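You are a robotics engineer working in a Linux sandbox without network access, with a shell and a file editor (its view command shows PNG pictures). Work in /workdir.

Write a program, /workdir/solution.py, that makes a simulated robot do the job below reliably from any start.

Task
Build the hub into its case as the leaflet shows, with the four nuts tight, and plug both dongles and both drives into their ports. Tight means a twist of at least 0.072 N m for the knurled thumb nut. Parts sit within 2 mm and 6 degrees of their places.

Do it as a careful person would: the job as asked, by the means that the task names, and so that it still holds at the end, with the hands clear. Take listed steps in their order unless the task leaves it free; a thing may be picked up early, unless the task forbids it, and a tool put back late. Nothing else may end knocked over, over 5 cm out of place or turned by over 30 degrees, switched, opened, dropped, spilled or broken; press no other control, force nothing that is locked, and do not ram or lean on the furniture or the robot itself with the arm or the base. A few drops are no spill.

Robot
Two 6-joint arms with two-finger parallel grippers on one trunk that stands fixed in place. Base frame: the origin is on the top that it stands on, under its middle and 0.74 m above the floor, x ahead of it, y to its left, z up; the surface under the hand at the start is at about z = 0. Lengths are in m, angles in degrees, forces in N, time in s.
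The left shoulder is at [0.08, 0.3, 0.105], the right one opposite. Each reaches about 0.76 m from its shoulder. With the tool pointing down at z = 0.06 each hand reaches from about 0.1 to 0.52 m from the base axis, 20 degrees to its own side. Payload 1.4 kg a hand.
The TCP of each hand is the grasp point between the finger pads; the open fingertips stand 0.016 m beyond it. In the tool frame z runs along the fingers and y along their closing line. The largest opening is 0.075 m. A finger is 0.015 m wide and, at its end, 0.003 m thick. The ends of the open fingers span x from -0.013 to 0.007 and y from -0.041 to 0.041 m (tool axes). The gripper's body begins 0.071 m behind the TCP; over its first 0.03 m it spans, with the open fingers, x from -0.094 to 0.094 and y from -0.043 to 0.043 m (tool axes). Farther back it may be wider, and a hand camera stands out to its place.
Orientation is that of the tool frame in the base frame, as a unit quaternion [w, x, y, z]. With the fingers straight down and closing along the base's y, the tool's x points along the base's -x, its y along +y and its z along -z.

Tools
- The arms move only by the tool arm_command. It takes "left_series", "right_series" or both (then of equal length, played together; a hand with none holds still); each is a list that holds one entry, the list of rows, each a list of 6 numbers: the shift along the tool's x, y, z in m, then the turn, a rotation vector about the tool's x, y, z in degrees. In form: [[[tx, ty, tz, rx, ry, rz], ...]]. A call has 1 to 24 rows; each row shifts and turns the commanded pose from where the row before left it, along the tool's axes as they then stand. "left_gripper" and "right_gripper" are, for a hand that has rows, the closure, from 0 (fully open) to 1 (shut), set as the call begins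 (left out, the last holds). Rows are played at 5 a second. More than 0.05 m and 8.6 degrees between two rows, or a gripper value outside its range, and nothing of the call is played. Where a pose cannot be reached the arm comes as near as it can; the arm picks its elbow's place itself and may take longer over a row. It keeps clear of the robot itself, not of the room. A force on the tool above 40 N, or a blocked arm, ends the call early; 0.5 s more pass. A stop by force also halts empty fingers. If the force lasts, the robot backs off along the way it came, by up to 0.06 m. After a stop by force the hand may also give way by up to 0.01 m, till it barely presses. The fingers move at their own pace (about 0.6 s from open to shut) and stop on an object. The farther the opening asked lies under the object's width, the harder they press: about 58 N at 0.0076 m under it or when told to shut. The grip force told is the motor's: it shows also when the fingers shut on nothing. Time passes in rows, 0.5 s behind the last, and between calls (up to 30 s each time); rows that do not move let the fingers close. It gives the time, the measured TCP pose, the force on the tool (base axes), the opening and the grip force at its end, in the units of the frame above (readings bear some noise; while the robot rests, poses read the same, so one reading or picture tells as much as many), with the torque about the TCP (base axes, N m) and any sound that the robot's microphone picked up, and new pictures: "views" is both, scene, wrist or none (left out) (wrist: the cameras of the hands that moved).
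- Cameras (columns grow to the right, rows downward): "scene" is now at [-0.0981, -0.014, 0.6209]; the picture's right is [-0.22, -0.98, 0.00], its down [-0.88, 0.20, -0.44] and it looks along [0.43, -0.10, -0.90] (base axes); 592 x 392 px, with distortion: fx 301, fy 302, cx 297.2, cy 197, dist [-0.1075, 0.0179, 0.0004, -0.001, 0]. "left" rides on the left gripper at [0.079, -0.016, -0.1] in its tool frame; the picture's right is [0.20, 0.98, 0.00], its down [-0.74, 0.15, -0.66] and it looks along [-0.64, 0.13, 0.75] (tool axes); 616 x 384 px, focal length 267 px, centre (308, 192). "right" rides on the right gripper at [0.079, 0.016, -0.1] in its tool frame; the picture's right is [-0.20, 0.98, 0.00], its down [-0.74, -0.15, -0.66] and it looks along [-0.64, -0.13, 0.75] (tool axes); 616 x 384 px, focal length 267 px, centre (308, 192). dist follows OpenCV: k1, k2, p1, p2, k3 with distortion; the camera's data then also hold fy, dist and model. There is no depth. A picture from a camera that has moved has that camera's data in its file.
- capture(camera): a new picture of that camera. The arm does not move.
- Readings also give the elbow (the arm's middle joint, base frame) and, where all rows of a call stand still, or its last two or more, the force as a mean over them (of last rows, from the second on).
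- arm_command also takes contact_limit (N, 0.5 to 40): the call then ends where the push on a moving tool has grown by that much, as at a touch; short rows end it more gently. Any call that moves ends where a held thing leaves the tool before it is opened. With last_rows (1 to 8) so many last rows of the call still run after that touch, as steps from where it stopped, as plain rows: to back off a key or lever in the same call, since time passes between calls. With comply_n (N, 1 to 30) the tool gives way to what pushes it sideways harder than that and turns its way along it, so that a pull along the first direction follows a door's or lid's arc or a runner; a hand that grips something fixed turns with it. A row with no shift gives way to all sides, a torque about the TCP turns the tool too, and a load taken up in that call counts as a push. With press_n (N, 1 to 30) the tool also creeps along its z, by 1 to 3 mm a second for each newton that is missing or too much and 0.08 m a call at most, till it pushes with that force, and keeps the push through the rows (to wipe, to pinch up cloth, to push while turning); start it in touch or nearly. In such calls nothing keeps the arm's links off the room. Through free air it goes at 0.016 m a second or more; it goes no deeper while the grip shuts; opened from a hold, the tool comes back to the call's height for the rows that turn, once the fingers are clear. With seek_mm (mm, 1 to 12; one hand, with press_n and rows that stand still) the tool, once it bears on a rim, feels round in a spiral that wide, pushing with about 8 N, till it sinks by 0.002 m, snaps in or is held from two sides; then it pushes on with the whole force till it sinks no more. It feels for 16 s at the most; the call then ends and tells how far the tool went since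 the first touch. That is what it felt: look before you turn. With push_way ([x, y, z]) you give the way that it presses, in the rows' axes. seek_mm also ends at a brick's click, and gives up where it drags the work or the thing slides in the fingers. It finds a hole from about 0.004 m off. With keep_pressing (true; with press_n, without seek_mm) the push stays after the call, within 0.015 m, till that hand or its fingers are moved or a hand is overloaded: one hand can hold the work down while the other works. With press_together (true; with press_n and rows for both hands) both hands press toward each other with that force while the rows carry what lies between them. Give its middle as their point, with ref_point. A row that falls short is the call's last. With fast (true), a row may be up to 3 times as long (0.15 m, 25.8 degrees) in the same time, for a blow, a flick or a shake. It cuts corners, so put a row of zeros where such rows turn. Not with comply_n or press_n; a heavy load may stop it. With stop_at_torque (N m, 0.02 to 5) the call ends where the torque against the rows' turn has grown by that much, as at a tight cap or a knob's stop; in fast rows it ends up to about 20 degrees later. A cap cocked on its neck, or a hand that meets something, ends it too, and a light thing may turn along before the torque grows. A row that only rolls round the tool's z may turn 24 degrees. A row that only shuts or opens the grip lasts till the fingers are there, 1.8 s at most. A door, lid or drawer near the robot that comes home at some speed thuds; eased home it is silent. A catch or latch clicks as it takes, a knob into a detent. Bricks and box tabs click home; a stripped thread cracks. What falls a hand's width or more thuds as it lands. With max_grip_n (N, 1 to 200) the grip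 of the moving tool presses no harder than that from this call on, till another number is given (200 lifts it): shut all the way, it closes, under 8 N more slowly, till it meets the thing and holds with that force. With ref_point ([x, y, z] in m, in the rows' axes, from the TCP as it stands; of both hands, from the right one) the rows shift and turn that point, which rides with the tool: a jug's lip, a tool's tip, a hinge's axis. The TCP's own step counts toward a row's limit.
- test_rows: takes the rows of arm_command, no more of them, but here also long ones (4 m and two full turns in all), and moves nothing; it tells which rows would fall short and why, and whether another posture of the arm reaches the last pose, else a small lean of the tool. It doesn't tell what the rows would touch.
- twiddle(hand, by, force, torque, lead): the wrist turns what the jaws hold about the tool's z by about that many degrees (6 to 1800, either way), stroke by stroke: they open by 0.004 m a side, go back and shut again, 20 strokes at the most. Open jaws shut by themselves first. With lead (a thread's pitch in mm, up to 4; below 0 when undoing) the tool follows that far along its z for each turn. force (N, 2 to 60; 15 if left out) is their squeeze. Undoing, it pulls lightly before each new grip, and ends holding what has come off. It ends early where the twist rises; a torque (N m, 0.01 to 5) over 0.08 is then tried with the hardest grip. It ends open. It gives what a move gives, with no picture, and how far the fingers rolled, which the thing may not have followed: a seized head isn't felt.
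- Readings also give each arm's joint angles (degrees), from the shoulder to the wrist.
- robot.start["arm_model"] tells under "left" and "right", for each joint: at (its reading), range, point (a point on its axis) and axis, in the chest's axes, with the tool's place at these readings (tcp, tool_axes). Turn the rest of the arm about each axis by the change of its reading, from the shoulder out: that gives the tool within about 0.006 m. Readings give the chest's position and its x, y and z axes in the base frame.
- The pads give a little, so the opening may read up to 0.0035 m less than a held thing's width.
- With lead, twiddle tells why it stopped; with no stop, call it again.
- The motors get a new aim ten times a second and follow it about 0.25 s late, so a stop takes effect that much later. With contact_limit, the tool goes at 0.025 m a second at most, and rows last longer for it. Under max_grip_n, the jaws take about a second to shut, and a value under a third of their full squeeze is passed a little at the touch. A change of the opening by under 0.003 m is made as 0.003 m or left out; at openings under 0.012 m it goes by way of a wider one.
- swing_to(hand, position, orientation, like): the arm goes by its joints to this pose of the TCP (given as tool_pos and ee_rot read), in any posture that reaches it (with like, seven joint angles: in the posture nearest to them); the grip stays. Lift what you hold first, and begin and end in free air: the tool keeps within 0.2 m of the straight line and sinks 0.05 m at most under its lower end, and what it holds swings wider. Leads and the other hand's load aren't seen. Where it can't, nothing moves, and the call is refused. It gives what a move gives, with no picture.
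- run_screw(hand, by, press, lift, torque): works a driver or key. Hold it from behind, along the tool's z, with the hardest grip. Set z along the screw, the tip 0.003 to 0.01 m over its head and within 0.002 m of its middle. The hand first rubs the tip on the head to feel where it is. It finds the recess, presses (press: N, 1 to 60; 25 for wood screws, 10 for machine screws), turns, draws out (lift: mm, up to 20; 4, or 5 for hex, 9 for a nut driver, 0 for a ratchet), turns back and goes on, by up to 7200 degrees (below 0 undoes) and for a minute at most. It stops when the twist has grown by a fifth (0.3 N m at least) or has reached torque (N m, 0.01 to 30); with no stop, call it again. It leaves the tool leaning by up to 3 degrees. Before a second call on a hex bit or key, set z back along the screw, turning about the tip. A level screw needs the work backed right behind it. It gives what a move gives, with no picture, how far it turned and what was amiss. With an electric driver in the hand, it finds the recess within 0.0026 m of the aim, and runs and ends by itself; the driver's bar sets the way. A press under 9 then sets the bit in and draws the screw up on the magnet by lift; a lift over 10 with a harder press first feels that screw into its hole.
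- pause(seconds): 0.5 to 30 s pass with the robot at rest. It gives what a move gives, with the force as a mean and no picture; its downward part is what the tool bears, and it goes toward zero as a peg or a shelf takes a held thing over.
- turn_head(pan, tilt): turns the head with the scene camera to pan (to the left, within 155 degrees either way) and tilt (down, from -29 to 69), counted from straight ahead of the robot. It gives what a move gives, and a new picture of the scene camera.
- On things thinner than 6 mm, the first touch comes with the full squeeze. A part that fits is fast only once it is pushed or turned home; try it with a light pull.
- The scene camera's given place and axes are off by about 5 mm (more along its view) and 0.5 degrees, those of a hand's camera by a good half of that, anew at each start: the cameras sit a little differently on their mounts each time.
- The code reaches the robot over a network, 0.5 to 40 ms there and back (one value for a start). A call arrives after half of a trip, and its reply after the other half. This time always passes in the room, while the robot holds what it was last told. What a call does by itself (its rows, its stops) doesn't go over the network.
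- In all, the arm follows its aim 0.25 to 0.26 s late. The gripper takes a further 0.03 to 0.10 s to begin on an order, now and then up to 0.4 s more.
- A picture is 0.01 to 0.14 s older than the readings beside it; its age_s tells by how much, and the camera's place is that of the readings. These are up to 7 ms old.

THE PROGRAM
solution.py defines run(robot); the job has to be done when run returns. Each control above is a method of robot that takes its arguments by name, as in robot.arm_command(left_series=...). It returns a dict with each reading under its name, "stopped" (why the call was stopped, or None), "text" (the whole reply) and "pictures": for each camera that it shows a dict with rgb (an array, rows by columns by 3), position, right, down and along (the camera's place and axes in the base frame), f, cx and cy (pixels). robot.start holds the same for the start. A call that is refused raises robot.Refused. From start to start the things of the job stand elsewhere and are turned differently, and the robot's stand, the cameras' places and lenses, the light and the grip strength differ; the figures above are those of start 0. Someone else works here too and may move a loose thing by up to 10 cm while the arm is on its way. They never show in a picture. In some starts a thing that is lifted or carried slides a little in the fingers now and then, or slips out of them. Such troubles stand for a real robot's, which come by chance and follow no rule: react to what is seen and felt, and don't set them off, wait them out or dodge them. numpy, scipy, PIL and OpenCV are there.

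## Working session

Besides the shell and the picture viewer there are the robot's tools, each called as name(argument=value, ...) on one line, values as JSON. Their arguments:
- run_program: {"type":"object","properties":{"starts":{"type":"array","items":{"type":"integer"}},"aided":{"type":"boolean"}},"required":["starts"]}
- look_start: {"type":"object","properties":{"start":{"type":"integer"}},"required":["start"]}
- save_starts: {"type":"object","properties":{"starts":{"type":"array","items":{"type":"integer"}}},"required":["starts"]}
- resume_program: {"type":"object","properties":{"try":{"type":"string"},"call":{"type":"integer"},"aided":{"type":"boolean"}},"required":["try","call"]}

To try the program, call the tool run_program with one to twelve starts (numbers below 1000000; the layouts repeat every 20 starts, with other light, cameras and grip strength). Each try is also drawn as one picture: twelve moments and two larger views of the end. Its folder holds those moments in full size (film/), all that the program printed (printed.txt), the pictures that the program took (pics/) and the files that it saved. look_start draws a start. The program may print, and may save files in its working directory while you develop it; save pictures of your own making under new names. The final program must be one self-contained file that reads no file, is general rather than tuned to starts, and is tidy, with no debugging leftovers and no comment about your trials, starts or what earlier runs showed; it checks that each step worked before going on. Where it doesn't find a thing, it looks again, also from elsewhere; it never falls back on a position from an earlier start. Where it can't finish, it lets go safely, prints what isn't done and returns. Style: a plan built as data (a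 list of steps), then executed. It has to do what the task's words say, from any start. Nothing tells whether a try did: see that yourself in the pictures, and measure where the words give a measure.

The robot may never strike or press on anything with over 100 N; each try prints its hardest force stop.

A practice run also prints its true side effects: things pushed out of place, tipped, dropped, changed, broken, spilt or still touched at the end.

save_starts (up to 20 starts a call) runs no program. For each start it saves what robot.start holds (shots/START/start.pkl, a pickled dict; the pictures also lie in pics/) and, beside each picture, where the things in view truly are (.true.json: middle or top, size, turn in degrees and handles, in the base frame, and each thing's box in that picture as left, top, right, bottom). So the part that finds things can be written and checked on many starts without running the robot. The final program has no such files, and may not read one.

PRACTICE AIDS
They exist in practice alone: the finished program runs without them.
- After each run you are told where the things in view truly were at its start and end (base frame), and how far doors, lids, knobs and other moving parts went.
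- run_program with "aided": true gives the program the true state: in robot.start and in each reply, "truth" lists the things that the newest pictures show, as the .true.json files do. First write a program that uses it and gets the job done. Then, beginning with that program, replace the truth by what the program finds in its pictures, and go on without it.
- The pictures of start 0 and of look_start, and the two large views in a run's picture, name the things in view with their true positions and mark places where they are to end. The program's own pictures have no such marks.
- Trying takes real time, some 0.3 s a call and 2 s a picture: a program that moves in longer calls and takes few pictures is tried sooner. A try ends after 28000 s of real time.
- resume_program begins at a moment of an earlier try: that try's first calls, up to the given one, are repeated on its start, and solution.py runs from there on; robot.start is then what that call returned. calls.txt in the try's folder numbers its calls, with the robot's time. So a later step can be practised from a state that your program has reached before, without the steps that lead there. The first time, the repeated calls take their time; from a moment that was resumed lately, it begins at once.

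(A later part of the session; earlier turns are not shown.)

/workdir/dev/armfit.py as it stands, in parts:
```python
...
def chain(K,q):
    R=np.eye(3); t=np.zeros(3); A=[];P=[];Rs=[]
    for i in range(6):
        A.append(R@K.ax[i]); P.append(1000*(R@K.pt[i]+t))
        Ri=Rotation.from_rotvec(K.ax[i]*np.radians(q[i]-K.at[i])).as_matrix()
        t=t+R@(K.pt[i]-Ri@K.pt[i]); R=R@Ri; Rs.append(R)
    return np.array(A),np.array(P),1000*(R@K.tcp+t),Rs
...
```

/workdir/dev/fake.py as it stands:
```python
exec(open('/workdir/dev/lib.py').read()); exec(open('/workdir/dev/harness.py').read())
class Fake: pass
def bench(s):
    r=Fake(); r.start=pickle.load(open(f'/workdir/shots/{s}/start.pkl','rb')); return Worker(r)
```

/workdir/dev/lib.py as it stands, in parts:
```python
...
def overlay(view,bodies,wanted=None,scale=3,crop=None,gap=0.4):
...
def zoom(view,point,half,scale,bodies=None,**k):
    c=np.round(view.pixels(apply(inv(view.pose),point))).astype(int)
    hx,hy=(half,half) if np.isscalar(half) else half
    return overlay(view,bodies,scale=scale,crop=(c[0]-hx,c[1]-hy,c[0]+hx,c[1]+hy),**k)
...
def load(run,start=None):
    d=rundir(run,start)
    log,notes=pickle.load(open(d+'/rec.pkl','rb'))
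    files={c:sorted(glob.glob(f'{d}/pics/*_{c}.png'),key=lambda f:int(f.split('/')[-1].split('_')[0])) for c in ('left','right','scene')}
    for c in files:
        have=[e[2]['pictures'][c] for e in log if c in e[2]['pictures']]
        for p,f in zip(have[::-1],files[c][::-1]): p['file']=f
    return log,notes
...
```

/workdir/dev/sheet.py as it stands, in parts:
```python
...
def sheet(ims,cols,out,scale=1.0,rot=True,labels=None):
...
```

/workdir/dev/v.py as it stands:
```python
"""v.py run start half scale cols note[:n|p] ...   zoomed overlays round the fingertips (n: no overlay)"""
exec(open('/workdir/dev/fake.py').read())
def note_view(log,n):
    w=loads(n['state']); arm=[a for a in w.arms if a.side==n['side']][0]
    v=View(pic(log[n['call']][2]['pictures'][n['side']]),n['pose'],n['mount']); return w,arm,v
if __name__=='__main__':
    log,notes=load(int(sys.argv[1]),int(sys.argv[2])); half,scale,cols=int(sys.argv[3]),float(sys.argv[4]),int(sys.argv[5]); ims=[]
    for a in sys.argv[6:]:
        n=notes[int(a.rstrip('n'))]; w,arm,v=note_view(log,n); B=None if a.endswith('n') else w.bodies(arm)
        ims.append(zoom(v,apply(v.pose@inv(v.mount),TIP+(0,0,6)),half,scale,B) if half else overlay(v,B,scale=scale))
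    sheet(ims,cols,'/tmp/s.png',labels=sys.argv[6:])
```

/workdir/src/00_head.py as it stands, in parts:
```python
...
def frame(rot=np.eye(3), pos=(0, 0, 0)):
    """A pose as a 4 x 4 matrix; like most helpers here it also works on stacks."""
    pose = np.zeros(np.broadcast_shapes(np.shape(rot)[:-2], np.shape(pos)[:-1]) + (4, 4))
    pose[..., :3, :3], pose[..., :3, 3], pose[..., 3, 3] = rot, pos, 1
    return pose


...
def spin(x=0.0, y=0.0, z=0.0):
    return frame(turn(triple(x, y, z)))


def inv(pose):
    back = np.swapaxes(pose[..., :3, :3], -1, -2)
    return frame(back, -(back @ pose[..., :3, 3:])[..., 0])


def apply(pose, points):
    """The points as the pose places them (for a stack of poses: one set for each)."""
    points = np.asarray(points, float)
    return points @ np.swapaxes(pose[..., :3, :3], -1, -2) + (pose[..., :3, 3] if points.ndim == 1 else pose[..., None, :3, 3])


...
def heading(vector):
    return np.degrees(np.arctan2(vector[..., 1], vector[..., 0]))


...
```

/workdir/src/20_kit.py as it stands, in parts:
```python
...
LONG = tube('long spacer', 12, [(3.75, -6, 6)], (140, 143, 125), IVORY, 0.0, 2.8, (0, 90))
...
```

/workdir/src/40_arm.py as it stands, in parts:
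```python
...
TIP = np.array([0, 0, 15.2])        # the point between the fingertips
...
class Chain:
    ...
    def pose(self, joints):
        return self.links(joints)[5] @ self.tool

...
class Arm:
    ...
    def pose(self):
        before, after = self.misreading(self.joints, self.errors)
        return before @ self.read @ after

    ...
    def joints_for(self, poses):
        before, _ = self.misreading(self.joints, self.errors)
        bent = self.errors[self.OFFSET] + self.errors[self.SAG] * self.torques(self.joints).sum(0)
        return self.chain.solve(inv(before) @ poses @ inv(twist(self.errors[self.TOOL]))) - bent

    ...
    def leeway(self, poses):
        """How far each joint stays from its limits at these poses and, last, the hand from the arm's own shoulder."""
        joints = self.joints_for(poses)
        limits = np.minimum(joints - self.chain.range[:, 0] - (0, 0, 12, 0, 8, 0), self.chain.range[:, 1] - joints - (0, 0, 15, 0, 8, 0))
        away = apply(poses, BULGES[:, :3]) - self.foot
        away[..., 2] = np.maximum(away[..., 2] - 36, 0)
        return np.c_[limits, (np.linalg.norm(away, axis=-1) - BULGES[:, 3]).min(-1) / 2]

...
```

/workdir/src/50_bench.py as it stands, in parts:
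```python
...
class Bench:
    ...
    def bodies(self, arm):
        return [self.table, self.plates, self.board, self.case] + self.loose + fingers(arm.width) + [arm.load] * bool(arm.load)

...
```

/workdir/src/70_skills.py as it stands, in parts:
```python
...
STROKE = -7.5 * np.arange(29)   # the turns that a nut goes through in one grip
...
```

run_program(starts=[0,11,9,3], aided=true)

```text
start 0: the program ran to its end; ended at 2040 s after 1151 calls; force stops 0; side effects: none; picture: runs/027_start0/film.png
truly, at the start (base frame, m): soldered hub middle [0.321, 0.18, 0.028], turned -90.0 degrees; case cover middle [0.321, -0.09, 0.026], turned -90.0 degrees; knurled thumb nut middle [0.428, 0.233, 0.015], turned 5.0 degrees; knurled thumb nut middle [0.441, 0.162, 0.015], turned -59.0 degrees; short dongle middle [0.399, 0.155, 0.023], turned -90.0 degrees; long drive middle [0.387, -0.11, 0.023], turned -90.0 degrees; short dongle middle [0.399, -0.065, 0.023], turned -90.0 degrees; long drive middle [0.387, 0.2, 0.023], turned -90.0 degrees; yellow towel middle [0.311, 0.431, 0.022], its own corners [[0.363, 0.542, 0.007], [0.267, 0.53, 0.001], [0.25, 0.473, 0.009], [0.389, 0.339, 0.001]], 20% lying open; teal t-shirt middle [0.268, -0.529, 0.046], its own corners (two of the hem, then the upper outer ends) [[0.169, -0.486, 0.002], [0.201, -0.505, 0.001], [0.171, -0.569, 0.03], [0.171, -0.554, 0.004]], the middle of its top edge [0.326, -0.55, 0.078], 12% lying open; case bottom middle [0.311, 0.045, 0.043], turned -90.0 degrees; case kit board middle [0.321, 0.045, 0.015], turned -90.0 degrees; hub case leaflet middle [0.593, 0.047, 0.133], turned -91.0 degrees
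truly, at the end (base frame, m): soldered hub middle [0.311, 0.044, 0.044], turned -90.0 degrees; case cover middle [0.311, 0.044, 0.055], turned -90.0 degrees; long spacer middle [0.334, 0.068, 0.047], turned 8.0 degrees; short spacer middle [0.288, 0.021, 0.036], turned 179.0 degrees; short spacer middle [0.287, 0.068, 0.036], turned -60.0 degrees; long spacer middle [0.287, 0.068, 0.047], turned 163.0 degrees; knurled thumb nut middle [0.334, 0.021, 0.061], turned -171.0 degrees; knurled thumb nut middle [0.288, 0.021, 0.061], turned -3.0 degrees; knurled thumb nut middle [0.334, 0.067, 0.061], turned -24.0 degrees; knurled thumb nut middle [0.288, 0.067, 0.061], turned -40.0 degrees; short dongle middle [0.299, 0.078, 0.044], turned 180.0 degrees; long drive middle [0.323, 0.09, 0.044], turned 180.0 degrees; short dongle middle [0.323, 0.011, 0.044], turned 0.0 degrees; long drive middle [0.299, -0.001, 0.044], turned 0.0 degrees; yellow towel middle [0.311, 0.431, 0.022], its own corners [[0.363, 0.542, 0.007], [0.267, 0.53, 0.001], [0.25, 0.473, 0.009], [0.389, 0.339, 0.001]], 20% lying open; teal t-shirt middle [0.268, -0.529, 0.046], its own corners (two of the hem, then the upper outer ends) [[0.169, -0.486, 0.002], [0.201, -0.505, 0.001], [0.171, -0.569, 0.03], [0.171, -0.554, 0.004]], the middle of its top edge [0.326, -0.55, 0.078], 12% lying open
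[273] RETRY there is no way for the hand
[298] RETRY there is no way for the hand
[318] RETRY there is no way for the hand
[1091] STEP 17 plug_in blue drive [-11.85 -65.5   12.45]

start 11: the program ran to its end; ended at 86 s after 42 calls; force stops 0; side effects: none; picture: runs/027_start11/film.png
truly, at the start (base frame, m): soldered hub middle [0.271, 0.08, 0.028], turned -90.0 degrees; case cover middle [0.271, -0.19, 0.026], turned -90.0 degrees; long spacer middle [0.114, 0.093, 0.003], turned 92.0 degrees; knurled thumb nut middle [0.233, -0.186, 0.015], turned -10.0 degrees; knurled thumb nut middle [0.243, -0.232, 0.015], turned 67.0 degrees; knurled thumb nut middle [0.406, -0.247, 0.015], turned -22.0 degrees; short dongle middle [0.349, 0.055, 0.023], turned -90.0 degrees; long drive middle [0.337, -0.21, 0.023], turned -90.0 degrees; short dongle middle [0.349, -0.165, 0.023], turned -90.0 degrees; long drive middle [0.337, 0.1, 0.023], turned -90.0 degrees; yellow towel middle [0.261, 0.331, 0.022], its own corners [[0.313, 0.442, 0.007], [0.217, 0.43, 0.001], [0.2, 0.373, 0.009], [0.339, 0.239, 0.001]], 20% lying open; hub case leaflet middle [0.536, -0.061, 0.133], turned -91.0 degrees; case bottom middle [0.261, -0.055, 0.043], turned -90.0 degrees; case kit board middle [0.271, -0.055, 0.015], turned -90.0 degrees; teal t-shirt middle [0.218, -0.629, 0.046], its own corners (two of the hem, then the upper outer ends) [[0.119, -0.586, 0.002], [0.151, -0.605, 0.001], [0.121, -0.669, 0.03], [0.121, -0.654, 0.004]], the middle of its top edge [0.276, -0.65, 0.078], 12% lying open
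truly, at the end (base frame, m): soldered hub middle [0.271, 0.08, 0.028], turned -90.0 degrees; case cover middle [0.271, -0.19, 0.026], turned -90.0 degrees; long spacer middle [0.125, -0.076, 0.016], turned -46.0 degrees; short spacer middle [0.156, 0.086, 0.019], turned -90.0 degrees; long spacer middle [0.114, 0.093, 0.003], turned 92.0 degrees; short spacer middle [0.156, -0.16, 0.019], turned -90.0 degrees; long spacer middle [0.126, 0.054, 0.016], turned -123.0 degrees; knurled thumb nut middle [0.233, -0.186, 0.015], turned -10.0 degrees; knurled thumb nut middle [0.262, -0.134, 0.015], turned -104.0 degrees; knurled thumb nut middle [0.243, -0.232, 0.015], turned 67.0 degrees; knurled thumb nut middle [0.406, -0.247, 0.015], turned -22.0 degrees; long drive middle [0.337, -0.21, 0.023], turned -90.0 degrees; short dongle middle [0.349, -0.165, 0.023], turned -90.0 degrees; yellow towel middle [0.261, 0.331, 0.022], its own corners [[0.313, 0.442, 0.007], [0.217, 0.43, 0.001], [0.2, 0.373, 0.009], [0.339, 0.239, 0.001]], 20% lying open; case bottom middle [0.261, -0.055, 0.043], turned -90.0 degrees; case kit board middle [0.271, -0.055, 0.015], turned -90.0 degrees
[42] ENDED there is no way for the hand

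start 9: the program ran to its end; ended at 730 s after 388 calls; force stops 0; side effects: none; picture: runs/027_start9/film.png
truly, at the start (base frame, m): soldered hub middle [0.371, 0.08, 0.028], turned -90.0 degrees; case cover middle [0.371, -0.19, 0.026], turned -90.0 degrees; knurled thumb nut middle [0.407, 0.187, 0.005], turned -136.0 degrees; knurled thumb nut middle [0.364, 0.176, 0.006], turned -151.0 degrees; knurled thumb nut middle [0.46, -0.253, 0.015], turned 3.0 degrees; knurled thumb nut middle [0.504, -0.081, 0.015], turned -164.0 degrees; short dongle middle [0.449, 0.055, 0.023], turned -90.0 degrees; long drive middle [0.437, -0.21, 0.023], turned -90.0 degrees; short dongle middle [0.449, -0.165, 0.023], turned -90.0 degrees; long drive middle [0.437, 0.1, 0.023], turned -90.0 degrees; yellow towel middle [0.361, 0.331, 0.022], its own corners [[0.413, 0.442, 0.007], [0.317, 0.43, 0.001], [0.3, 0.373, 0.009], [0.439, 0.239, 0.001]], 20% lying open; case bottom middle [0.361, -0.055, 0.043], turned -90.0 degrees; case kit board middle [0.371, -0.055, 0.015], turned -90.0 degrees; teal t-shirt middle [0.318, -0.629, 0.046], its own corners (two of the hem, then the upper outer ends) [[0.219, -0.586, 0.002], [0.251, -0.605, 0.001], [0.221, -0.669, 0.03], [0.221, -0.654, 0.004]], the middle of its top edge [0.376, -0.65, 0.078], 12% lying open; hub case leaflet middle [0.644, -0.034, 0.133], turned -89.0 degrees
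truly, at the end (base frame, m): soldered hub middle [0.361, -0.055, 0.044], turned -89.0 degrees; case cover middle [0.361, -0.055, 0.055], turned -90.0 degrees; long spacer middle [0.338, -0.078, 0.048], turned -8.0 degrees; long spacer middle [0.384, -0.031, 0.047], turned 106.0 degrees; short spacer middle [0.337, -0.032, 0.036], turned -23.0 degrees; long spacer middle [0.337, -0.032, 0.047], turned -7.0 degrees; short spacer middle [0.338, -0.078, 0.036], turned 30.0 degrees; long spacer middle [0.384, -0.078, 0.048], turned 66.0 degrees; knurled thumb nut middle [0.407, 0.187, 0.005], turned -136.0 degrees; knurled thumb nut middle [0.364, 0.176, 0.006], turned -151.0 degrees; knurled thumb nut middle [0.338, -0.079, 0.063], turned -72.0 degrees; knurled thumb nut middle [0.504, -0.081, 0.015], turned -164.0 degrees; short dongle middle [0.449, 0.055, 0.023], turned -90.0 degrees; long drive middle [0.437, -0.21, 0.023], turned -90.0 degrees; short dongle middle [0.449, -0.165, 0.023], turned -90.0 degrees; long drive middle [0.437, 0.1, 0.023], turned -90.0 degrees
  getattr(self, skill)(kind, seat)
    ~~~~~~~~~~~~~~~~~~~~^^^^^^^^^^^^
  File "solution.py", line 1666, in g
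    try: r = f(self, *a, **k)
             ~^^^^^^^^^^^^^^^
  File "solution.py", line 1479, in screw
    self.stroke(move, mouth - CONE - 2, inv(move.part.pose))
    ~~~~~~~~~~~^^^^^^^^^^^^^^^^^^^^^^^^^^^^^^^^^^^^^^^^^^^^^
  File "solution.py", line 1465, in stroke
    arm.follow(shift(z=1) @ poses[last::-1])
                                  ^^^^
UnboundLocalError: cannot access local variable 'last' where it is not associated with a value

[367] STEP 10 screw nut [-23.4 -23.4  29.1]

start 3: the program ran to its end; ended at 693 s after 377 calls; force stops 0; side effects: none; picture: runs/027_start3/film.png
truly, at the start (base frame, m): soldered hub middle [0.371, 0.08, 0.028], turned -90.0 degrees; case cover middle [0.371, -0.19, 0.026], turned -90.0 degrees; knurled thumb nut middle [0.389, -0.108, 0.015], turned -18.0 degrees; knurled thumb nut middle [0.366, 0.045, 0.015], turned -178.0 degrees; short dongle middle [0.449, 0.055, 0.023], turned -90.0 degrees; long drive middle [0.437, -0.21, 0.023], turned -90.0 degrees; short dongle middle [0.449, -0.165, 0.023], turned -90.0 degrees; long drive middle [0.437, 0.1, 0.023], turned -90.0 degrees; yellow towel middle [0.361, 0.331, 0.022], its own corners [[0.413, 0.442, 0.007], [0.317, 0.43, 0.001], [0.3, 0.373, 0.009], [0.439, 0.239, 0.001]], 20% lying open; case bottom middle [0.361, -0.055, 0.043], turned -90.0 degrees; case kit board middle [0.371, -0.055, 0.015], turned -90.0 degrees; teal t-shirt middle [0.318, -0.629, 0.046], its own corners (two of the hem, then the upper outer ends) [[0.219, -0.586, 0.002], [0.251, -0.605, 0.001], [0.221, -0.669, 0.03], [0.221, -0.654, 0.004]], the middle of its top edge [0.376, -0.65, 0.078], 12% lying open; hub case leaflet middle [0.64, -0.036, 0.133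], turned -89.0 degrees
truly, at the end (base frame, m): soldered hub middle [0.361, -0.055, 0.044], turned -91.0 degrees; case cover middle [0.361, -0.055, 0.055], turned -90.0 degrees; short spacer middle [0.384, -0.078, 0.036], turned -154.0 degrees; short spacer middle [0.385, -0.032, 0.036], turned -111.0 degrees; long spacer middle [0.384, -0.079, 0.048], turned -22.0 degrees; long spacer middle [0.338, -0.032, 0.047], turned 132.0 degrees; knurled thumb nut middle [0.389, -0.108, 0.015], turned -18.0 degrees; knurled thumb nut middle [0.528, -0.218, 0.006], turned 72.0 degrees; knurled thumb nut middle [0.337, -0.078, 0.063], turned -114.0 degrees; knurled thumb nut middle [0.366, 0.045, 0.015], turned -178.0 degrees; short dongle middle [0.449, 0.055, 0.023], turned -90.0 degrees; long drive middle [0.437, -0.21, 0.023], turned -90.0 degrees; short dongle middle [0.449, -0.165, 0.023], turned -90.0 degrees; long drive middle [0.437, 0.1, 0.023], turned -90.0 degrees; yellow towel middle [0.361, 0.331, 0.022], its own corners [[0.413, 0.442, 0.007], [0.317, 0.43, 0.001], [0.3, 0.373, 0.009], [0.439, 0.239, 0.001]], 20% lying open; teal t-shirt middle [0.318, -0.629, 0.046], its own corners (two of the hem, then the upper outer ends) [[0.219, -0.586, 0.002], [0.251, -0.605, 0.001], [0.221, -0.669, 0.03], [0.221, -0.654, 0.004]], the middle of its top edge [0.376, -0.65, 0.078], 12% lying open
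  getattr(self, skill)(kind, seat)
    ~~~~~~~~~~~~~~~~~~~~^^^^^^^^^^^^
  File "solution.py", line 1666, in g
    try: r = f(self, *a, **k)
             ~^^^^^^^^^^^^^^^
  File "solution.py", line 1479, in screw
    self.stroke(move, mouth - CONE - 2, inv(move.part.pose))
    ~~~~~~~~~~~^^^^^^^^^^^^^^^^^^^^^^^^^^^^^^^^^^^^^^^^^^^^^
  File "solution.py", line 1465, in stroke
    arm.follow(shift(z=1) @ poses[last::-1])
                                  ^^^^
UnboundLocalError: cannot access local variable 'last' where it is not associated with a value

[352] STEP 10 screw nut [-23.4 -23.4  29.1]
```

```bash
cd /workdir; for s in 0 9 3; do echo "== $s"; grep "identify" runs/027_start$s/log.txt | cut -c1-200 | sed 's/  */ /g'; done; grep -B3 -A2 "TROUBLE" runs/027_start0/log.txt | cut -c1-150 | head -12; tail -4 runs/027_start11/log.txt | cut -c1-150
```

```text
== 0
[47] identify long spacer [-157.12 78.55 6.05] | 0 -0.22 0.33 [-155.12 75.55] 0 | 90 0.35 0.75 [-155.84 78.09] -2
[54] identify long spacer [-160.99 9.16 6.05] | 0 0.26 0.91 [-157.46 10.01] 0 | 90 -0.13 0.62 [-156.93 8.86] 28
[61] identify long spacer [-61.09 -61.5 16.25] | 0 0.55 0.77 [-60.85 -59.28] 0 | 90 0.27 0.36 [-61.09 -58.5 ] 45
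[67] identify long spacer [-137.4 -157.21 16.25] | 0 0.81 0.91 [-135.6 -152.78] 0 | 90 0.30 0.54 [-133.29 -153.12] 84
[76] identify nut [123.32 118.46 14.75] | 0 0.88 0.91 [120. 117.34] 0 | 56 0.77 0.49 [120.02 118.05] -107 | 90 0.83 0.49 [120.03 118.39] -15 | 180 0.69 0.68 [119.19 115.53] 0
[82] identify nut [109.92 190.76 14.75] | 0 0.94 0.92 [106.62 187.98] 0 | 56 0.79 0.36 [105.92 187.76] 105 | 90 0.86 0.50 [106.42 189.16] 11 | 180 0.75 0.67 [107.34 185.7 ] 0
[94] identify nut [-31.74 280.53 4.55] | 0 -0.14 0.14 [-33.74 282.53] 0 | 56 -0.09 0.10 [-35.74 283.53] 0 | 90 -0.16 0.05 [-36.74 282.53] 105 | 180 -0.17 0.10 [-33.74 283.53] 0
[100] identify nut [14.98 44.67 14.75] | 0 0.57 0.90 [13.92 45.76] 0 | 56 0.53 0.52 [15.26 45.89] -68 | 90 0.53 0.35 [14.98 45.67] -165 | 180 0.43 0.59 [14.72 48.11] 0
[106] identify nut [ 50.57 -17.39 14.75] | 0 0.96 0.78 [ 49.14 -14.85] 0 | 56 0.79 0.42 [ 49.32 -15.89] -131 | 90 0.88 0.37 [ 49.57 -14.39] -30 | 180 0.79 0.53 [ 48.11 -15.86] 0
== 9
[44] identify long spacer [-203.89 73.05 6.05] | 0 0.23 0.91 [-199.6 72.19] 0 | 90 -0.41 0.54 [-200.54 72.05] 119
[51] identify long spacer [-137.04 -20.45 16.25] | 0 0.83 0.91 [-134.57 -18.53] 0 | 90 0.38 0.47 [-134.36 -19.42] 20
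[59] identify long spacer [-47.85 174.04 16.25] | 0 0.81 0.92 [-47.81 170.77] 0 | 90 -0.04 0.37 [-46.5 170.29] 75
[65] identify nut [ -5.22 231.95 4.55] | 0 0.91 0.37 [ -7.22 230.95] 0 | 56 0.91 0.40 [ -6.92 231.83] -71 | 90 0.97 0.54 [ -7.47 231.71] 52 | 180 0.93 0.41 [ -8.01 231.81] 0
[76] identify long spacer [-160.03 -146.42 6.05] | 0 -0.70 0.07 [-154.03 -143.42] 0 | 90 -1.13 0.04 [-154.03 -151.42] 60
[86] identify nut [ 17.63 284.49 4.55] | 0 -0.10 0.13 [ 11.63 283.49] 0 | 56 -0.15 0.15 [ 11.63 284.49] -75 | 90 -0.16 0.15 [ 11.63 283.49] 165 | 180 -0.13 0.12 [ 11.63 284.49] 0
[95] identify nut [ 35.97 241.69 4.55] | 0 0.85 0.71 [ 36.65 243.38] 0 | 56 0.82 0.58 [ 36.48 242.52] 178 | 90 0.86 0.37 [ 36.84 242.49] -156 | 180 1.00 0.72 [ 36.55 241.66] 0
[106] identify nut [ 91. -198.75 14.75] | 0 0.81 0.87 [ 89.13 -198.08] 0 | 56 0.69 0.39 [ 90. -196.75] -30 | 90 0.74 0.40 [ 89.09 -198.86] -152 | 180 0.69 0.61 [ 89.61 -195.98] 0
[113] identify long spacer [-196.71 -179.57 6.05] | 0 0.24 0.92 [-191.21 -178.76] 0 | 90 -0.32 0.43 [-191.21 -180.06] 26
[124] identify nut [133.58 -25.11 14.75] | 0 0.91 0.87 [132.97 -26.7 ] 0 | 56 0.87 0.38 [132.51 -25.42] 88 | 90 0.88 0.46 [133.65 -27.21] -148 | 180 0.84 0.63 [132.33 -24.81] 0
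[275] identify long spacer [-196.9 73. 6.05] | 0 0.41 0.93 [-199.58 71.79] 0 | 90 -0.08 0.41 [-201.12 72.5 ] 98
== 3
[42] identify long spacer [-196.28 -58.48 6.05] | 0 0.44 0.93 [-190.72 -56.71] 0 | 90 -0.55 0.57 [-191.33 -57.33] 96
[50] identify long spacer [-131.01 74.75 16.25] | 0 0.55 0.83 [-127.98 72.93] 0 | 90 0.15 0.46 [-128.84 73.21] 61
[56] identify nut [ -4.86 101.9 14.75] | 0 0.66 0.77 [ -4.78 100.04] 0 | 56 0.53 0.35 [ -5.86 100.9 ] 45 | 90 0.61 0.34 [ -4.86 100.9 ] -30 | 180 0.51 0.55 [-6.15 98.76] 0
[62] identify nut [44.87 28.5 14.75] | 0 0.76 0.75 [44.22 28.06] 0 | 56 0.61 0.35 [43.87 28.5 ] 30 | 90 0.67 0.33 [43.87 27.5 ] 150 | 180 0.59 0.57 [43.14 27.32] 0
[71] identify long spacer [-193.08 -173.9 6.05] | 0 0.38 0.93 [-189.37 -174.96] 0 | 90 -0.22 0.50 [-190.68 -176.67] 14
[77] identify nut [ 19.74 -49.9 14.75] | 0 0.96 0.89 [ 17.94 -53.21] 0 | 56 0.81 0.39 [ 18.7 -52.7] -49 | 90 0.87 0.48 [ 17.95 -54.15] 177 | 180 0.71 0.58 [ 18.1 -51.15] 0
[88] identify nut [ 17.98 284.1 4.55] | 0 -0.34 0.16 [ 22.98 287.1 ] 0 | 56 -0.50 0.24 [ 19.98 287.1 ] 15 | 90 -0.41 0.14 [ 22.98 287.1 ] 120 | 180 -0.31 0.13 [ 22.98 287.1 ] 0
[98] identify long spacer [-93.74 29.65 16.25] | 0 0.80 0.88 [-94.12 30.01] 0 | 90 0.24 0.49 [-92.3 31.38] 127
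[114] identify nut [ 158.96 -163.79 4.55] | 0 0.76 0.38 [ 157.96 -163.79] 0 | 56 0.76 0.39 [ 157.82 -162.56] -45 | 90 0.86 0.75 [ 157.04 -162.81] 72 | 180 0.70 0.37 [ 158.23 -164.22] 0
[234] identify long spacer [-190.55 -56.51 6.05] | 0 0.54 0.92 [-190.54 -57.14] 0 | 90 -0.15 0.47 [-192.45 -57.51] 63
[271] CHECKPOINT 7
[271] STEP 7 stack long spacer [ 23.4 -23.4  15.6]
[271]   pick long spacer left [-157.46   10.01    6.05] lean 0.0 yaw,tilt [-15.  20.] -> [ 13.4 -23.4  47.1] [-30.  20.] merit -6.71
[273]   TROUBLE in fly : there is no way for the hand
[273] RETRY there is no way for the hand
[275]   pick long spacer left [-157.46   10.01    6.05] lean 0.0 yaw,tilt [180.  10.] -> [ 13.4 -23.4  47.1] [-0. 10.] merit -7.06
--
[298] CHECKPOINT 8
[298] STEP 8 stack long spacer [23.4 23.4 15.6]
[298]   pick long spacer left [-155.84   78.09    3.75] lean 90.0 yaw,tilt [177.8 -38. ] -> [-125.    -50.     13.94] [-120.   10.] merit -30.94
[298]   TROUBLE in fly : there is no way for the hand
[298] RETRY there is no way for the hand
[42]     look right note 9 placed share 0.88 n 155 [-0.82 -0.09 -0.82 -0.01 -0.2  -0.06] [0. 0. 0. 0. 0. 0.]
[42]   TROUBLE in fly : there is no way for the hand
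[42] ENDED there is no way for the hand
[42] cpu 2.85
```

```bash
cd /workdir; grep "STEP\|pick\|confirm\|pecked\|down\|tight\|pushed\|RETRY" runs/027_start0/log.txt | sed 's/  */ /g' | cut -c1-135
```

```text
[106] STEP 0 stack short spacer [-23.4 -23.4 4. ]
[106] pick short spacer left [-115. 141. 19.] lean 0.0 yaw,tilt [-0. 10.] -> [-33.4 -23.4 35.5] [-90. 10.] merit -1.82
[122] pecked [0.21 0.21 8.63] [-5.31 6.59 -3.6 ]
[123] down [ 0.11 -0.05 -0.99] [-2. 1.2 -0.4]
[127] confirm 0.89 32 [-0.17 -0.03 0.15]
[127] STEP 1 stack short spacer [-23.4 23.4 4. ]
[127] pick short spacer right [-115. -141. 19.] lean 0.0 yaw,tilt [60. 10.] -> [-33.4 23.4 35.5] [90. 10.] merit -3.66
[144] pecked [-0.03 -0.11 9.8 ] [1.3 0.9 0.9]
[145] down [-0.11 -0.1 -0.57] [0.3 0.8 1.5]
[149] confirm 0.91 32 [-0.16 0.02 0.18]
[149] STEP 2 stack short spacer [ 23.4 -23.4 4. ]
[149] pick short spacer left [-115. 105. 19.] lean 0.0 yaw,tilt [-60. 10.] -> [ 13.4 -23.4 35.5] [-45. 10.] merit -2.45
[165] pecked [-0.71 0.83 0.62] [ 3.01 -3.49 6.5 ]
[170] pecked [ 0.61 -0.38 8.87] [ 0.3 -0.8 1.1]
[171] down [-0.14 0.1 -1.32] [ 0. -0.7 0.9]
[175] confirm 0.85 37 [ 0.02 -0.04 0.61]
[175] STEP 3 stack short spacer [23.4 23.4 4. ]
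[175] pick short spacer left [-115. -105. 19.] lean 0.0 yaw,tilt [-60. 10.] -> [13.4 23.4 35.5] [ 0. 10.] merit -3.04
[194] pecked [-0.21 -0.37 7.26] [ 0.7 -0.8 0.1]
[195] down [-0.63 0.07 -1.58] [-0.2 -0. 0.3]
[199] confirm 0.83 32 [ 0.07 -0.13 0.64]
[199] STEP 4 stack hub [0. 0. 8.8]
[199] pick hub left [ 0. 135. 24.8] lean 0.0 yaw,tilt [-0. 15.] -> [-10. 0. 40.3] [-0. 15.] merit -2.38
[213] pecked [-0.18 0.11 8.01] [-0.9 -0.1 1. ]
[214] down [ 0.02 -0.29 -0.27] [ 0.3 -0.5 1.8]
[218] confirm 0.6 306 [0.2 0.16 0.26]
[218] STEP 5 stack long spacer [-23.4 -23.4 15.6]
[218] pick long spacer left [-60.85 -59.28 16.25] lean 0.0 yaw,tilt [-60. 10.] -> [-33.4 -23.4 47.1] [-90. 10.] merit -2.9
[232] pecked [-0.91 0.69 1.05] [ 1.21 -4.2 6.6 ]
[240] pecked [-0.36 -0.06 6.6 ] [0.4 0.3 1.1]
[241] down [-0.14 -0.04 -1.33] [0.2 0.4 0.7]
[245] confirm 0.39 35 [0. 0. 0.]
[247] confirm 0.51 42 [-0.1 -0.11 1.33]
[247] STEP 6 stack long spacer [-23.4 23.4 15.6]
[247] pick long spacer right [-135.6 -152.78 16.25] lean 0.0 yaw,tilt [60. 10.] -> [-33.4 23.4 47.1] [90. 10.] merit -3.54
[266] pecked [-0.25 -0.13 8.6 ] [0.7 0.9 1.6]
[267] down [ 0.04 -0.6 -2.37] [2.19 3.1 2.2 ]
[271] confirm 0.68 37 [-0.34 0.05 0.19]
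[271] STEP 7 stack long spacer [ 23.4 -23.4 15.6]
[271] pick long spacer left [-157.46 10.01 6.05] lean 0.0 yaw,tilt [-15. 20.] -> [ 13.4 -23.4 47.1] [-30. 20.] merit -6.71
[273] RETRY there is no way for the hand
[275] pick long spacer left [-157.46 10.01 6.05] lean 0.0 yaw,tilt [180. 10.] -> [ 13.4 -23.4 47.1] [-0. 10.] merit -7.06
[293] pecked [-0.39 -0.37 8.52] [ 1.1 -0.3 1. ]
[294] down [-0.51 -0.38 -0.71] [ 0.1 -0.4 1.2]
[298] confirm 0.77 32 [-0.02 -0.03 -0.23]
[298] STEP 8 stack long spacer [23.4 23.4 15.6]
[298] pick long spacer left [-155.84 78.09 3.75] lean 90.0 yaw,tilt [177.8 -38. ] -> [-125. -50. 13.94] [-120. 10.] merit -30.94
[298] RETRY there is no way for the hand
[300] pick long spacer left [-155.84 78.09 3.75] lean 90.0 yaw,tilt [177.8 -5. ] -> [-125. -50. 13.95] [-120. 10.] merit -32.15
[316] pick long spacer right [-124.6 -50.46 13.95] lean 90.0 yaw,tilt [149.98 -30. ] -> [-125. -50. 17.17] [60. 38.] merit -6.45
[318] RETRY there is no way for the hand
[320] pick long spacer right [-124.6 -50.46 13.95] lean 90.0 yaw,tilt [-30.02 -30. ] -> [-125. -50. 17.17] [60. 38.] merit -6.47
[337] pick long spacer left [-125.85 -49.14 16.25] lean 0.0 yaw,tilt [-60. 10.] -> [13.4 23.4 47.1] [ 0.22 10. ] merit -2.58
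[356] pecked [-1.38 0.27 1.43] [ 1.8 -2.3 7. ]
[364] pecked [-0.33 0.29 8.02] [ 0.1 -0.5 0.9]
[365] down [ 0.02 0.4 -0.65] [0.9 1. 1.2]
[369] confirm 0.74 32 [-0.01 -0.11 -0.13]
[369] STEP 9 stack cover [ 0. 0. 23.1]
[369] pick cover left [ 0. -135. 25.5] lean 0.0 yaw,tilt [-90. 10.] -> [-10. 0. 54.6] [-90. 10.] merit -3.86
[386] pecked [-0.37 0.71 6.68] [-1. -0.9 0.6]
[387] down [-0.37 0.61 -0.42] [-1.9 -0. 0. ]
[391] confirm 0.92 230 [ 0.29 0.48 -0.02]
[391] STEP 10 screw nut [-23.4 -23.4 29.1]
[391] pick nut left [106.62 187.98 14.75] lean 0.0 yaw,tilt [-15. 0.] -> [-33.4 -23.4 60.6] [60. 0.] merit -4.55
[409] pecked [-0.28 0.34 0.87] [ 0.8 -0.2 4. ]
[537] tight 0.21 0.09 [0.13 0.09 0.1 0.18 0.13 0.16 0.2 0.14 0.09 0.04 0.18 0.26] 69
[541] confirm 0.72 69 [-0.31 0.31 -0.36]
[541] STEP 11 screw nut [-23.4 23.4 29.1]
[541] pick nut left [120. 117.34 14.75] lean 0.0 yaw,tilt [-15. 0.] -> [-33.4 23.4 60.6] [60. 0.] merit -4.21
[560] pecked [0.05 0.03 1.32] [ 2. -1.3 4.2]
[683] tight 0.2 0.1 [0.09 0.12 0.12 0.1 0.01 0.08 0.06 0.11 0.13 0.14 0.14 0.25] 64
[687] confirm 0.76 72 [-0.04 -0.1 0.05]
[687] STEP 12 screw nut [ 23.4 -23.4 29.1]
[687] pick nut left [ 49.14 -14.85 14.75] lean 0.0 yaw,tilt [-45. 0.] -> [ 13.4 -23.4 60.6] [60. 0.] merit -5.54
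[705] pecked [0.6 1.37 1.49] [ 3.71 -2.59 4.2 ]
[831] tight 0.21 0.1 [0.08 0.08 0.07 0.05 0.09 0.09 0.1 0.13 0.14 0.13 0.19 0.29] 64
[835] confirm 0.66 71 [-0.1 -0. -0.22]
[835] STEP 13 screw nut [23.4 23.4 29.1]
[835] pick nut left [13.92 45.76 14.75] lean 0.0 yaw,tilt [75. -5.] -> [13.4 23.4 60.6] [75. -5.] merit -14.55
[850] pecked [0.12 0.35 1.63] [0.6 0.6 4.1]
[977] tight 0.18 0.09 [0.11 0.07 0.08 0.1 0.12 0.05 0.08 0. 0.09 0.18 0.15 0.32] 64
[981] confirm 0.72 69 [-0.02 -0.09 -0.09]
[981] STEP 14 plug_in dongle [-11.85 41.5 12.45]
[981] pick dongle left [ 70. 110. 22.5] lean 0.0 yaw,tilt [-0. 38.] -> [-21.85 41.5 43.95] [-90. 38.] merit -5.3
[1006] pushed [0.83 1.92 2.59 3.15 8.16] [ 8.15 0.87 -0.4 0.11 0.19 -0.12] snap
[1013] confirm 0.57 25 [ 0.03 -0.24 0.06]
[1013] STEP 15 plug_in dongle [ 11.85 -41.5 12.45]
[1013] pick dongle right [ 70. -110. 22.5] lean 0.0 yaw,tilt [-0. 34.] -> [ 1.85 -41.5 43.95] [90. 34.] merit -7.16
[1038] pushed [ 2.53 3.05 4.09 4.75 10.21] [10.2 0.98 1.09 -0.17 -0.06 0.31] snap
[1046] confirm 0.78 33 [ 0.27 -0.34 0.22]
[1046] STEP 16 plug_in red drive [11.85 65.5 12.45]
[1046] pick red drive left [ 46. -155. 22.5] lean 0.0 yaw,tilt [-0. 25.] -> [ 1.85 65.5 43.95] [-90. 25.] merit -5.05
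[1073] pushed [1.63 1.43 1.19 1.36] [ 1.41 -0.03 -0.56 -0.11 1.52 0.13] 
[1083] pushed [ 3.79 3.93 4.81 5.81 10.92] [10.89 1.43 -0.35 0.03 -0.86 -0.49] snap
[1091] confirm 0.83 56 [0.32 0.55 0.1 ]
[1091] STEP 17 plug_in blue drive [-11.85 -65.5 12.45]
[1091] pick blue drive left [ 46. 155. 22.5] lean 0.0 yaw,tilt [-0. 10.] -> [-100. -50. 14.83] [-30. 10.] merit -5.05
[1108] pick blue drive right [-98.81 -50.35 13.7 ] lean 0.0 yaw,tilt [-30.09 5. ] -> [-21.85 -65.5 43.95] [90. 5.] merit -3.42
[1137] pushed [1.77 2.42 3.63 4.25 8.86] [ 8.85 2.85 -0.52 0.78 -0.2 0.27] snap
[1145] confirm 0.94 81 [-0.03 -0.13 0.06]
```

```bash
cd /workdir; for s in 9 3; do grep -B5 "TROUBLE" runs/027_start$s/log.txt | sed 's/  */ /g' | cut -c1-150 | grep -v "CHECK\|STEP\|confirm"; grep -A30 "STEP 10" runs/027_start$s/log.txt | grep "pick\|load\|peck\|blocked" | sed 's/  */ /g' | cut -c1-150; done; grep " nut [0-9]" runs/027_start0/log.txt | sed 's/  */ /g' | head -12
```

```text
[263] pick long spacer right [-199.6 72.19 6.05] lean 0.0 yaw,tilt [60. 10.] -> [-33.4 23.4 47.1] [90. 10.] merit -3.07
[265] look right note 96 placed share 0.57 n 457 [-3.34 0.35 0.64 0.33 0.44 -0.05] [-0.28 0.19 0. 0. 0. 0.19]
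[265] locate long spacer note 97 share 0.24 n 26 [-199.6 72.19 6.05] [0. 0. 0. 0. 0. 0.]
[265] TROUBLE in pick : the long spacer is not where it was
[367] pick nut right [ 89.13 -198.08 14.75] lean 0.0 yaw,tilt [-0. 0.] -> [-33.4 -23.4 60.6] [-75. 0.] merit -4.67
[374] load note 144 share 0.73 n 46 [-1.36 0.04 12.55] [-0.45 0.04 -0.01 0. 0.01 0. ]
[378] load note 146 share 0.53 n 44 [-1.33 0.05 12.55] [-0.03 0.01 -0. 0. -0. 0. ]
[381] peck 0.0 0.0
[382] pecked [-0.43 -0.48 1.6 ] [1.2 0.9 3.4]
[383] load note 148 share 0.54 n 45 [-1.39 0.04 12.5 ] [ 0.06 -0.01 0.05 0. 0.05 0. ]
[383] blocked [-0.01 -0.3 -0.84] [ 0.24 0.05 -0.02]
[222] pick long spacer right [-190.72 -56.71 6.05] lean 0.0 yaw,tilt [60. 2.5] -> [-33.4 -23.4 47.1] [-75. 2.5] merit -2.69
[224] look right note 84 placed share 0.55 n 443 [-0.41 -0.05 -0.05 0.11 -0.08 -0.01] [ 0.27 -0.18 0. 0. 0. -0.03]
[224] locate long spacer note 85 share 0.19 n 28 [-190.72 -56.71 6.05] [0. 0. 0. 0. 0. 0.]
[224] TROUBLE in pick : the long spacer is not where it was
[352] pick nut right [44.22 28.06 14.75] lean 0.0 yaw,tilt [-15. 0.] -> [-33.4 -23.4 60.6] [-75. 0.] merit -5.4
[362] load note 138 share 0.72 n 47 [-0.95 0.01 13.46] [ 0.39 -0.1 0.02 0.01 0.03 -0. ]
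[366] load note 140 share 0.71 n 48 [-0.89 0. 13.41] [-0.06 0.01 0.06 0.01 0.04 -0. ]
[370] peck 0.0 0.0
[371] pecked [ 0.81 -1.24 1.33] [1.2 0.9 3.5]
[372] load note 142 share 0.74 n 47 [-1.06 0.03 13.21] [ 0.17 -0.01 0.19 0.02 0.08 0. ]
[372] blocked [ 0.3 -0.56 -0.31] [-0.27 -0.23 0.15]
[421] nut 1.86 0.64 [ 0.28 -0.24 2.25]
[435] nut 1.57 0.63 [ 0.19 -0.21 2.03]
[448] nut 1.27 0.62 [ 0.12 -0.16 1.76]
[461] nut 0.98 0.6 [ 0.13 -0.13 1.51]
[475] nut 0.69 0.68 [ 0.21 -0.22 1.12]
[488] nut 0.4 0.66 [ 0.14 -0.18 0.92]
[501] nut 0.3 0.7 [ 0.17 -0.21 0.73]
[515] nut 0.3 0.53 [-0.27 0.03 0.5 ]
[528] nut 0.3 0.53 [-0.23 0.01 0.25]
[572] nut 1.86 0.72 [ 0.02 -0.17 1.93]
[586] nut 1.57 0.74 [ 0.1 -0.19 1.98]
[599] nut 1.27 0.72 [-0.01 -0.13 1.55]
```

```bash
cd /workdir; cat > /tmp/a.py <<'E'
exec(open('/workdir/dev/v.py').read().split("if __name__")[0])
ims=[]
for s,k in ((9,97),(3,85)):
    log,notes=load(27,s); w,arm,v=note_view(log,notes[k]); B=w.bodies(arm)
    ims.append(overlay(v,B,scale=1.2)); 
    p=min((p for p in w.loose if p.kind is LONG),key=lambda p:np.linalg.norm(p.pose[:3,3]-apply(arm.pose,TIP)))
    ims.append(zoom(v,p.pose[:3,3],40,5.7,B))
sheet(ims,2,'/tmp/s.png')
for s,k in ((9,148),(3,142)):
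    log,notes=load(27,s); w,arm,v=note_view(log,notes[k])
    P=arm.pose@arm.load.pose; P=frame(pos=P[:3,3])@spin(z=heading(P[:3,0]))
    poses=P@spin(z=STROKE[::4])@inv(arm.load.pose); print(arm.leeway(poses)); print(arm.joints_for(poses)[0], arm.chain.range.T)
E
OMP_NUM_THREADS=1 python /tmp/a.py
```

```text
[[142.6  100.25  64.51  18.99  77.28  13.84  92.02]
 [140.61 101.76  59.43  20.01  77.24 -18.15  78.99]
 [137.09  99.78  57.05  20.37  77.13 -51.66  72.54]
 [133.23 100.5   57.96  20.17  76.98 -38.48  75.28]
 [130.42 102.34  61.94  19.38  76.85  -5.66  86.07]
 [129.43  97.76  67.99  17.97  76.76  25.33 100.9 ]
 [130.26  93.01  71.38  16.16  76.75  54.5  109.99]
 [132.45  89.26  65.92  14.5   76.8   82.31 101.63]]
[ 30.4   17.75  95.49  69.01  87.28 104.16] [[-148.  -88.    2.  -88.    2. -118.]
 [ 173.  118.  175.   88.  178.  118.]]
[[140.08 101.78  63.44  20.9   78.84  11.96  93.63]
 [138.03 100.42  58.68  21.6   79.   -20.09  80.33]
 [134.48  98.59  56.52  21.82  79.3  -53.63  73.48]
 [130.64  99.37  57.48  21.69  79.63 -36.53  75.84]
 [127.88 102.48  61.34  21.15  79.88  -3.77  86.42]
 [126.95  99.08  67.12  20.1   79.98  27.16 101.26]
 [127.84  94.54  72.63  18.66  79.93  56.28 110.76]
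 [130.07  91.01  67.57  17.31  79.75  84.05 103.04]]
[ 32.92  16.22  96.56  67.1   91.16 106.04] [[-148.  -88.    2.  -88.    2. -118.]
 [ 173.  118.  175.   88.  178.  118.]]
```

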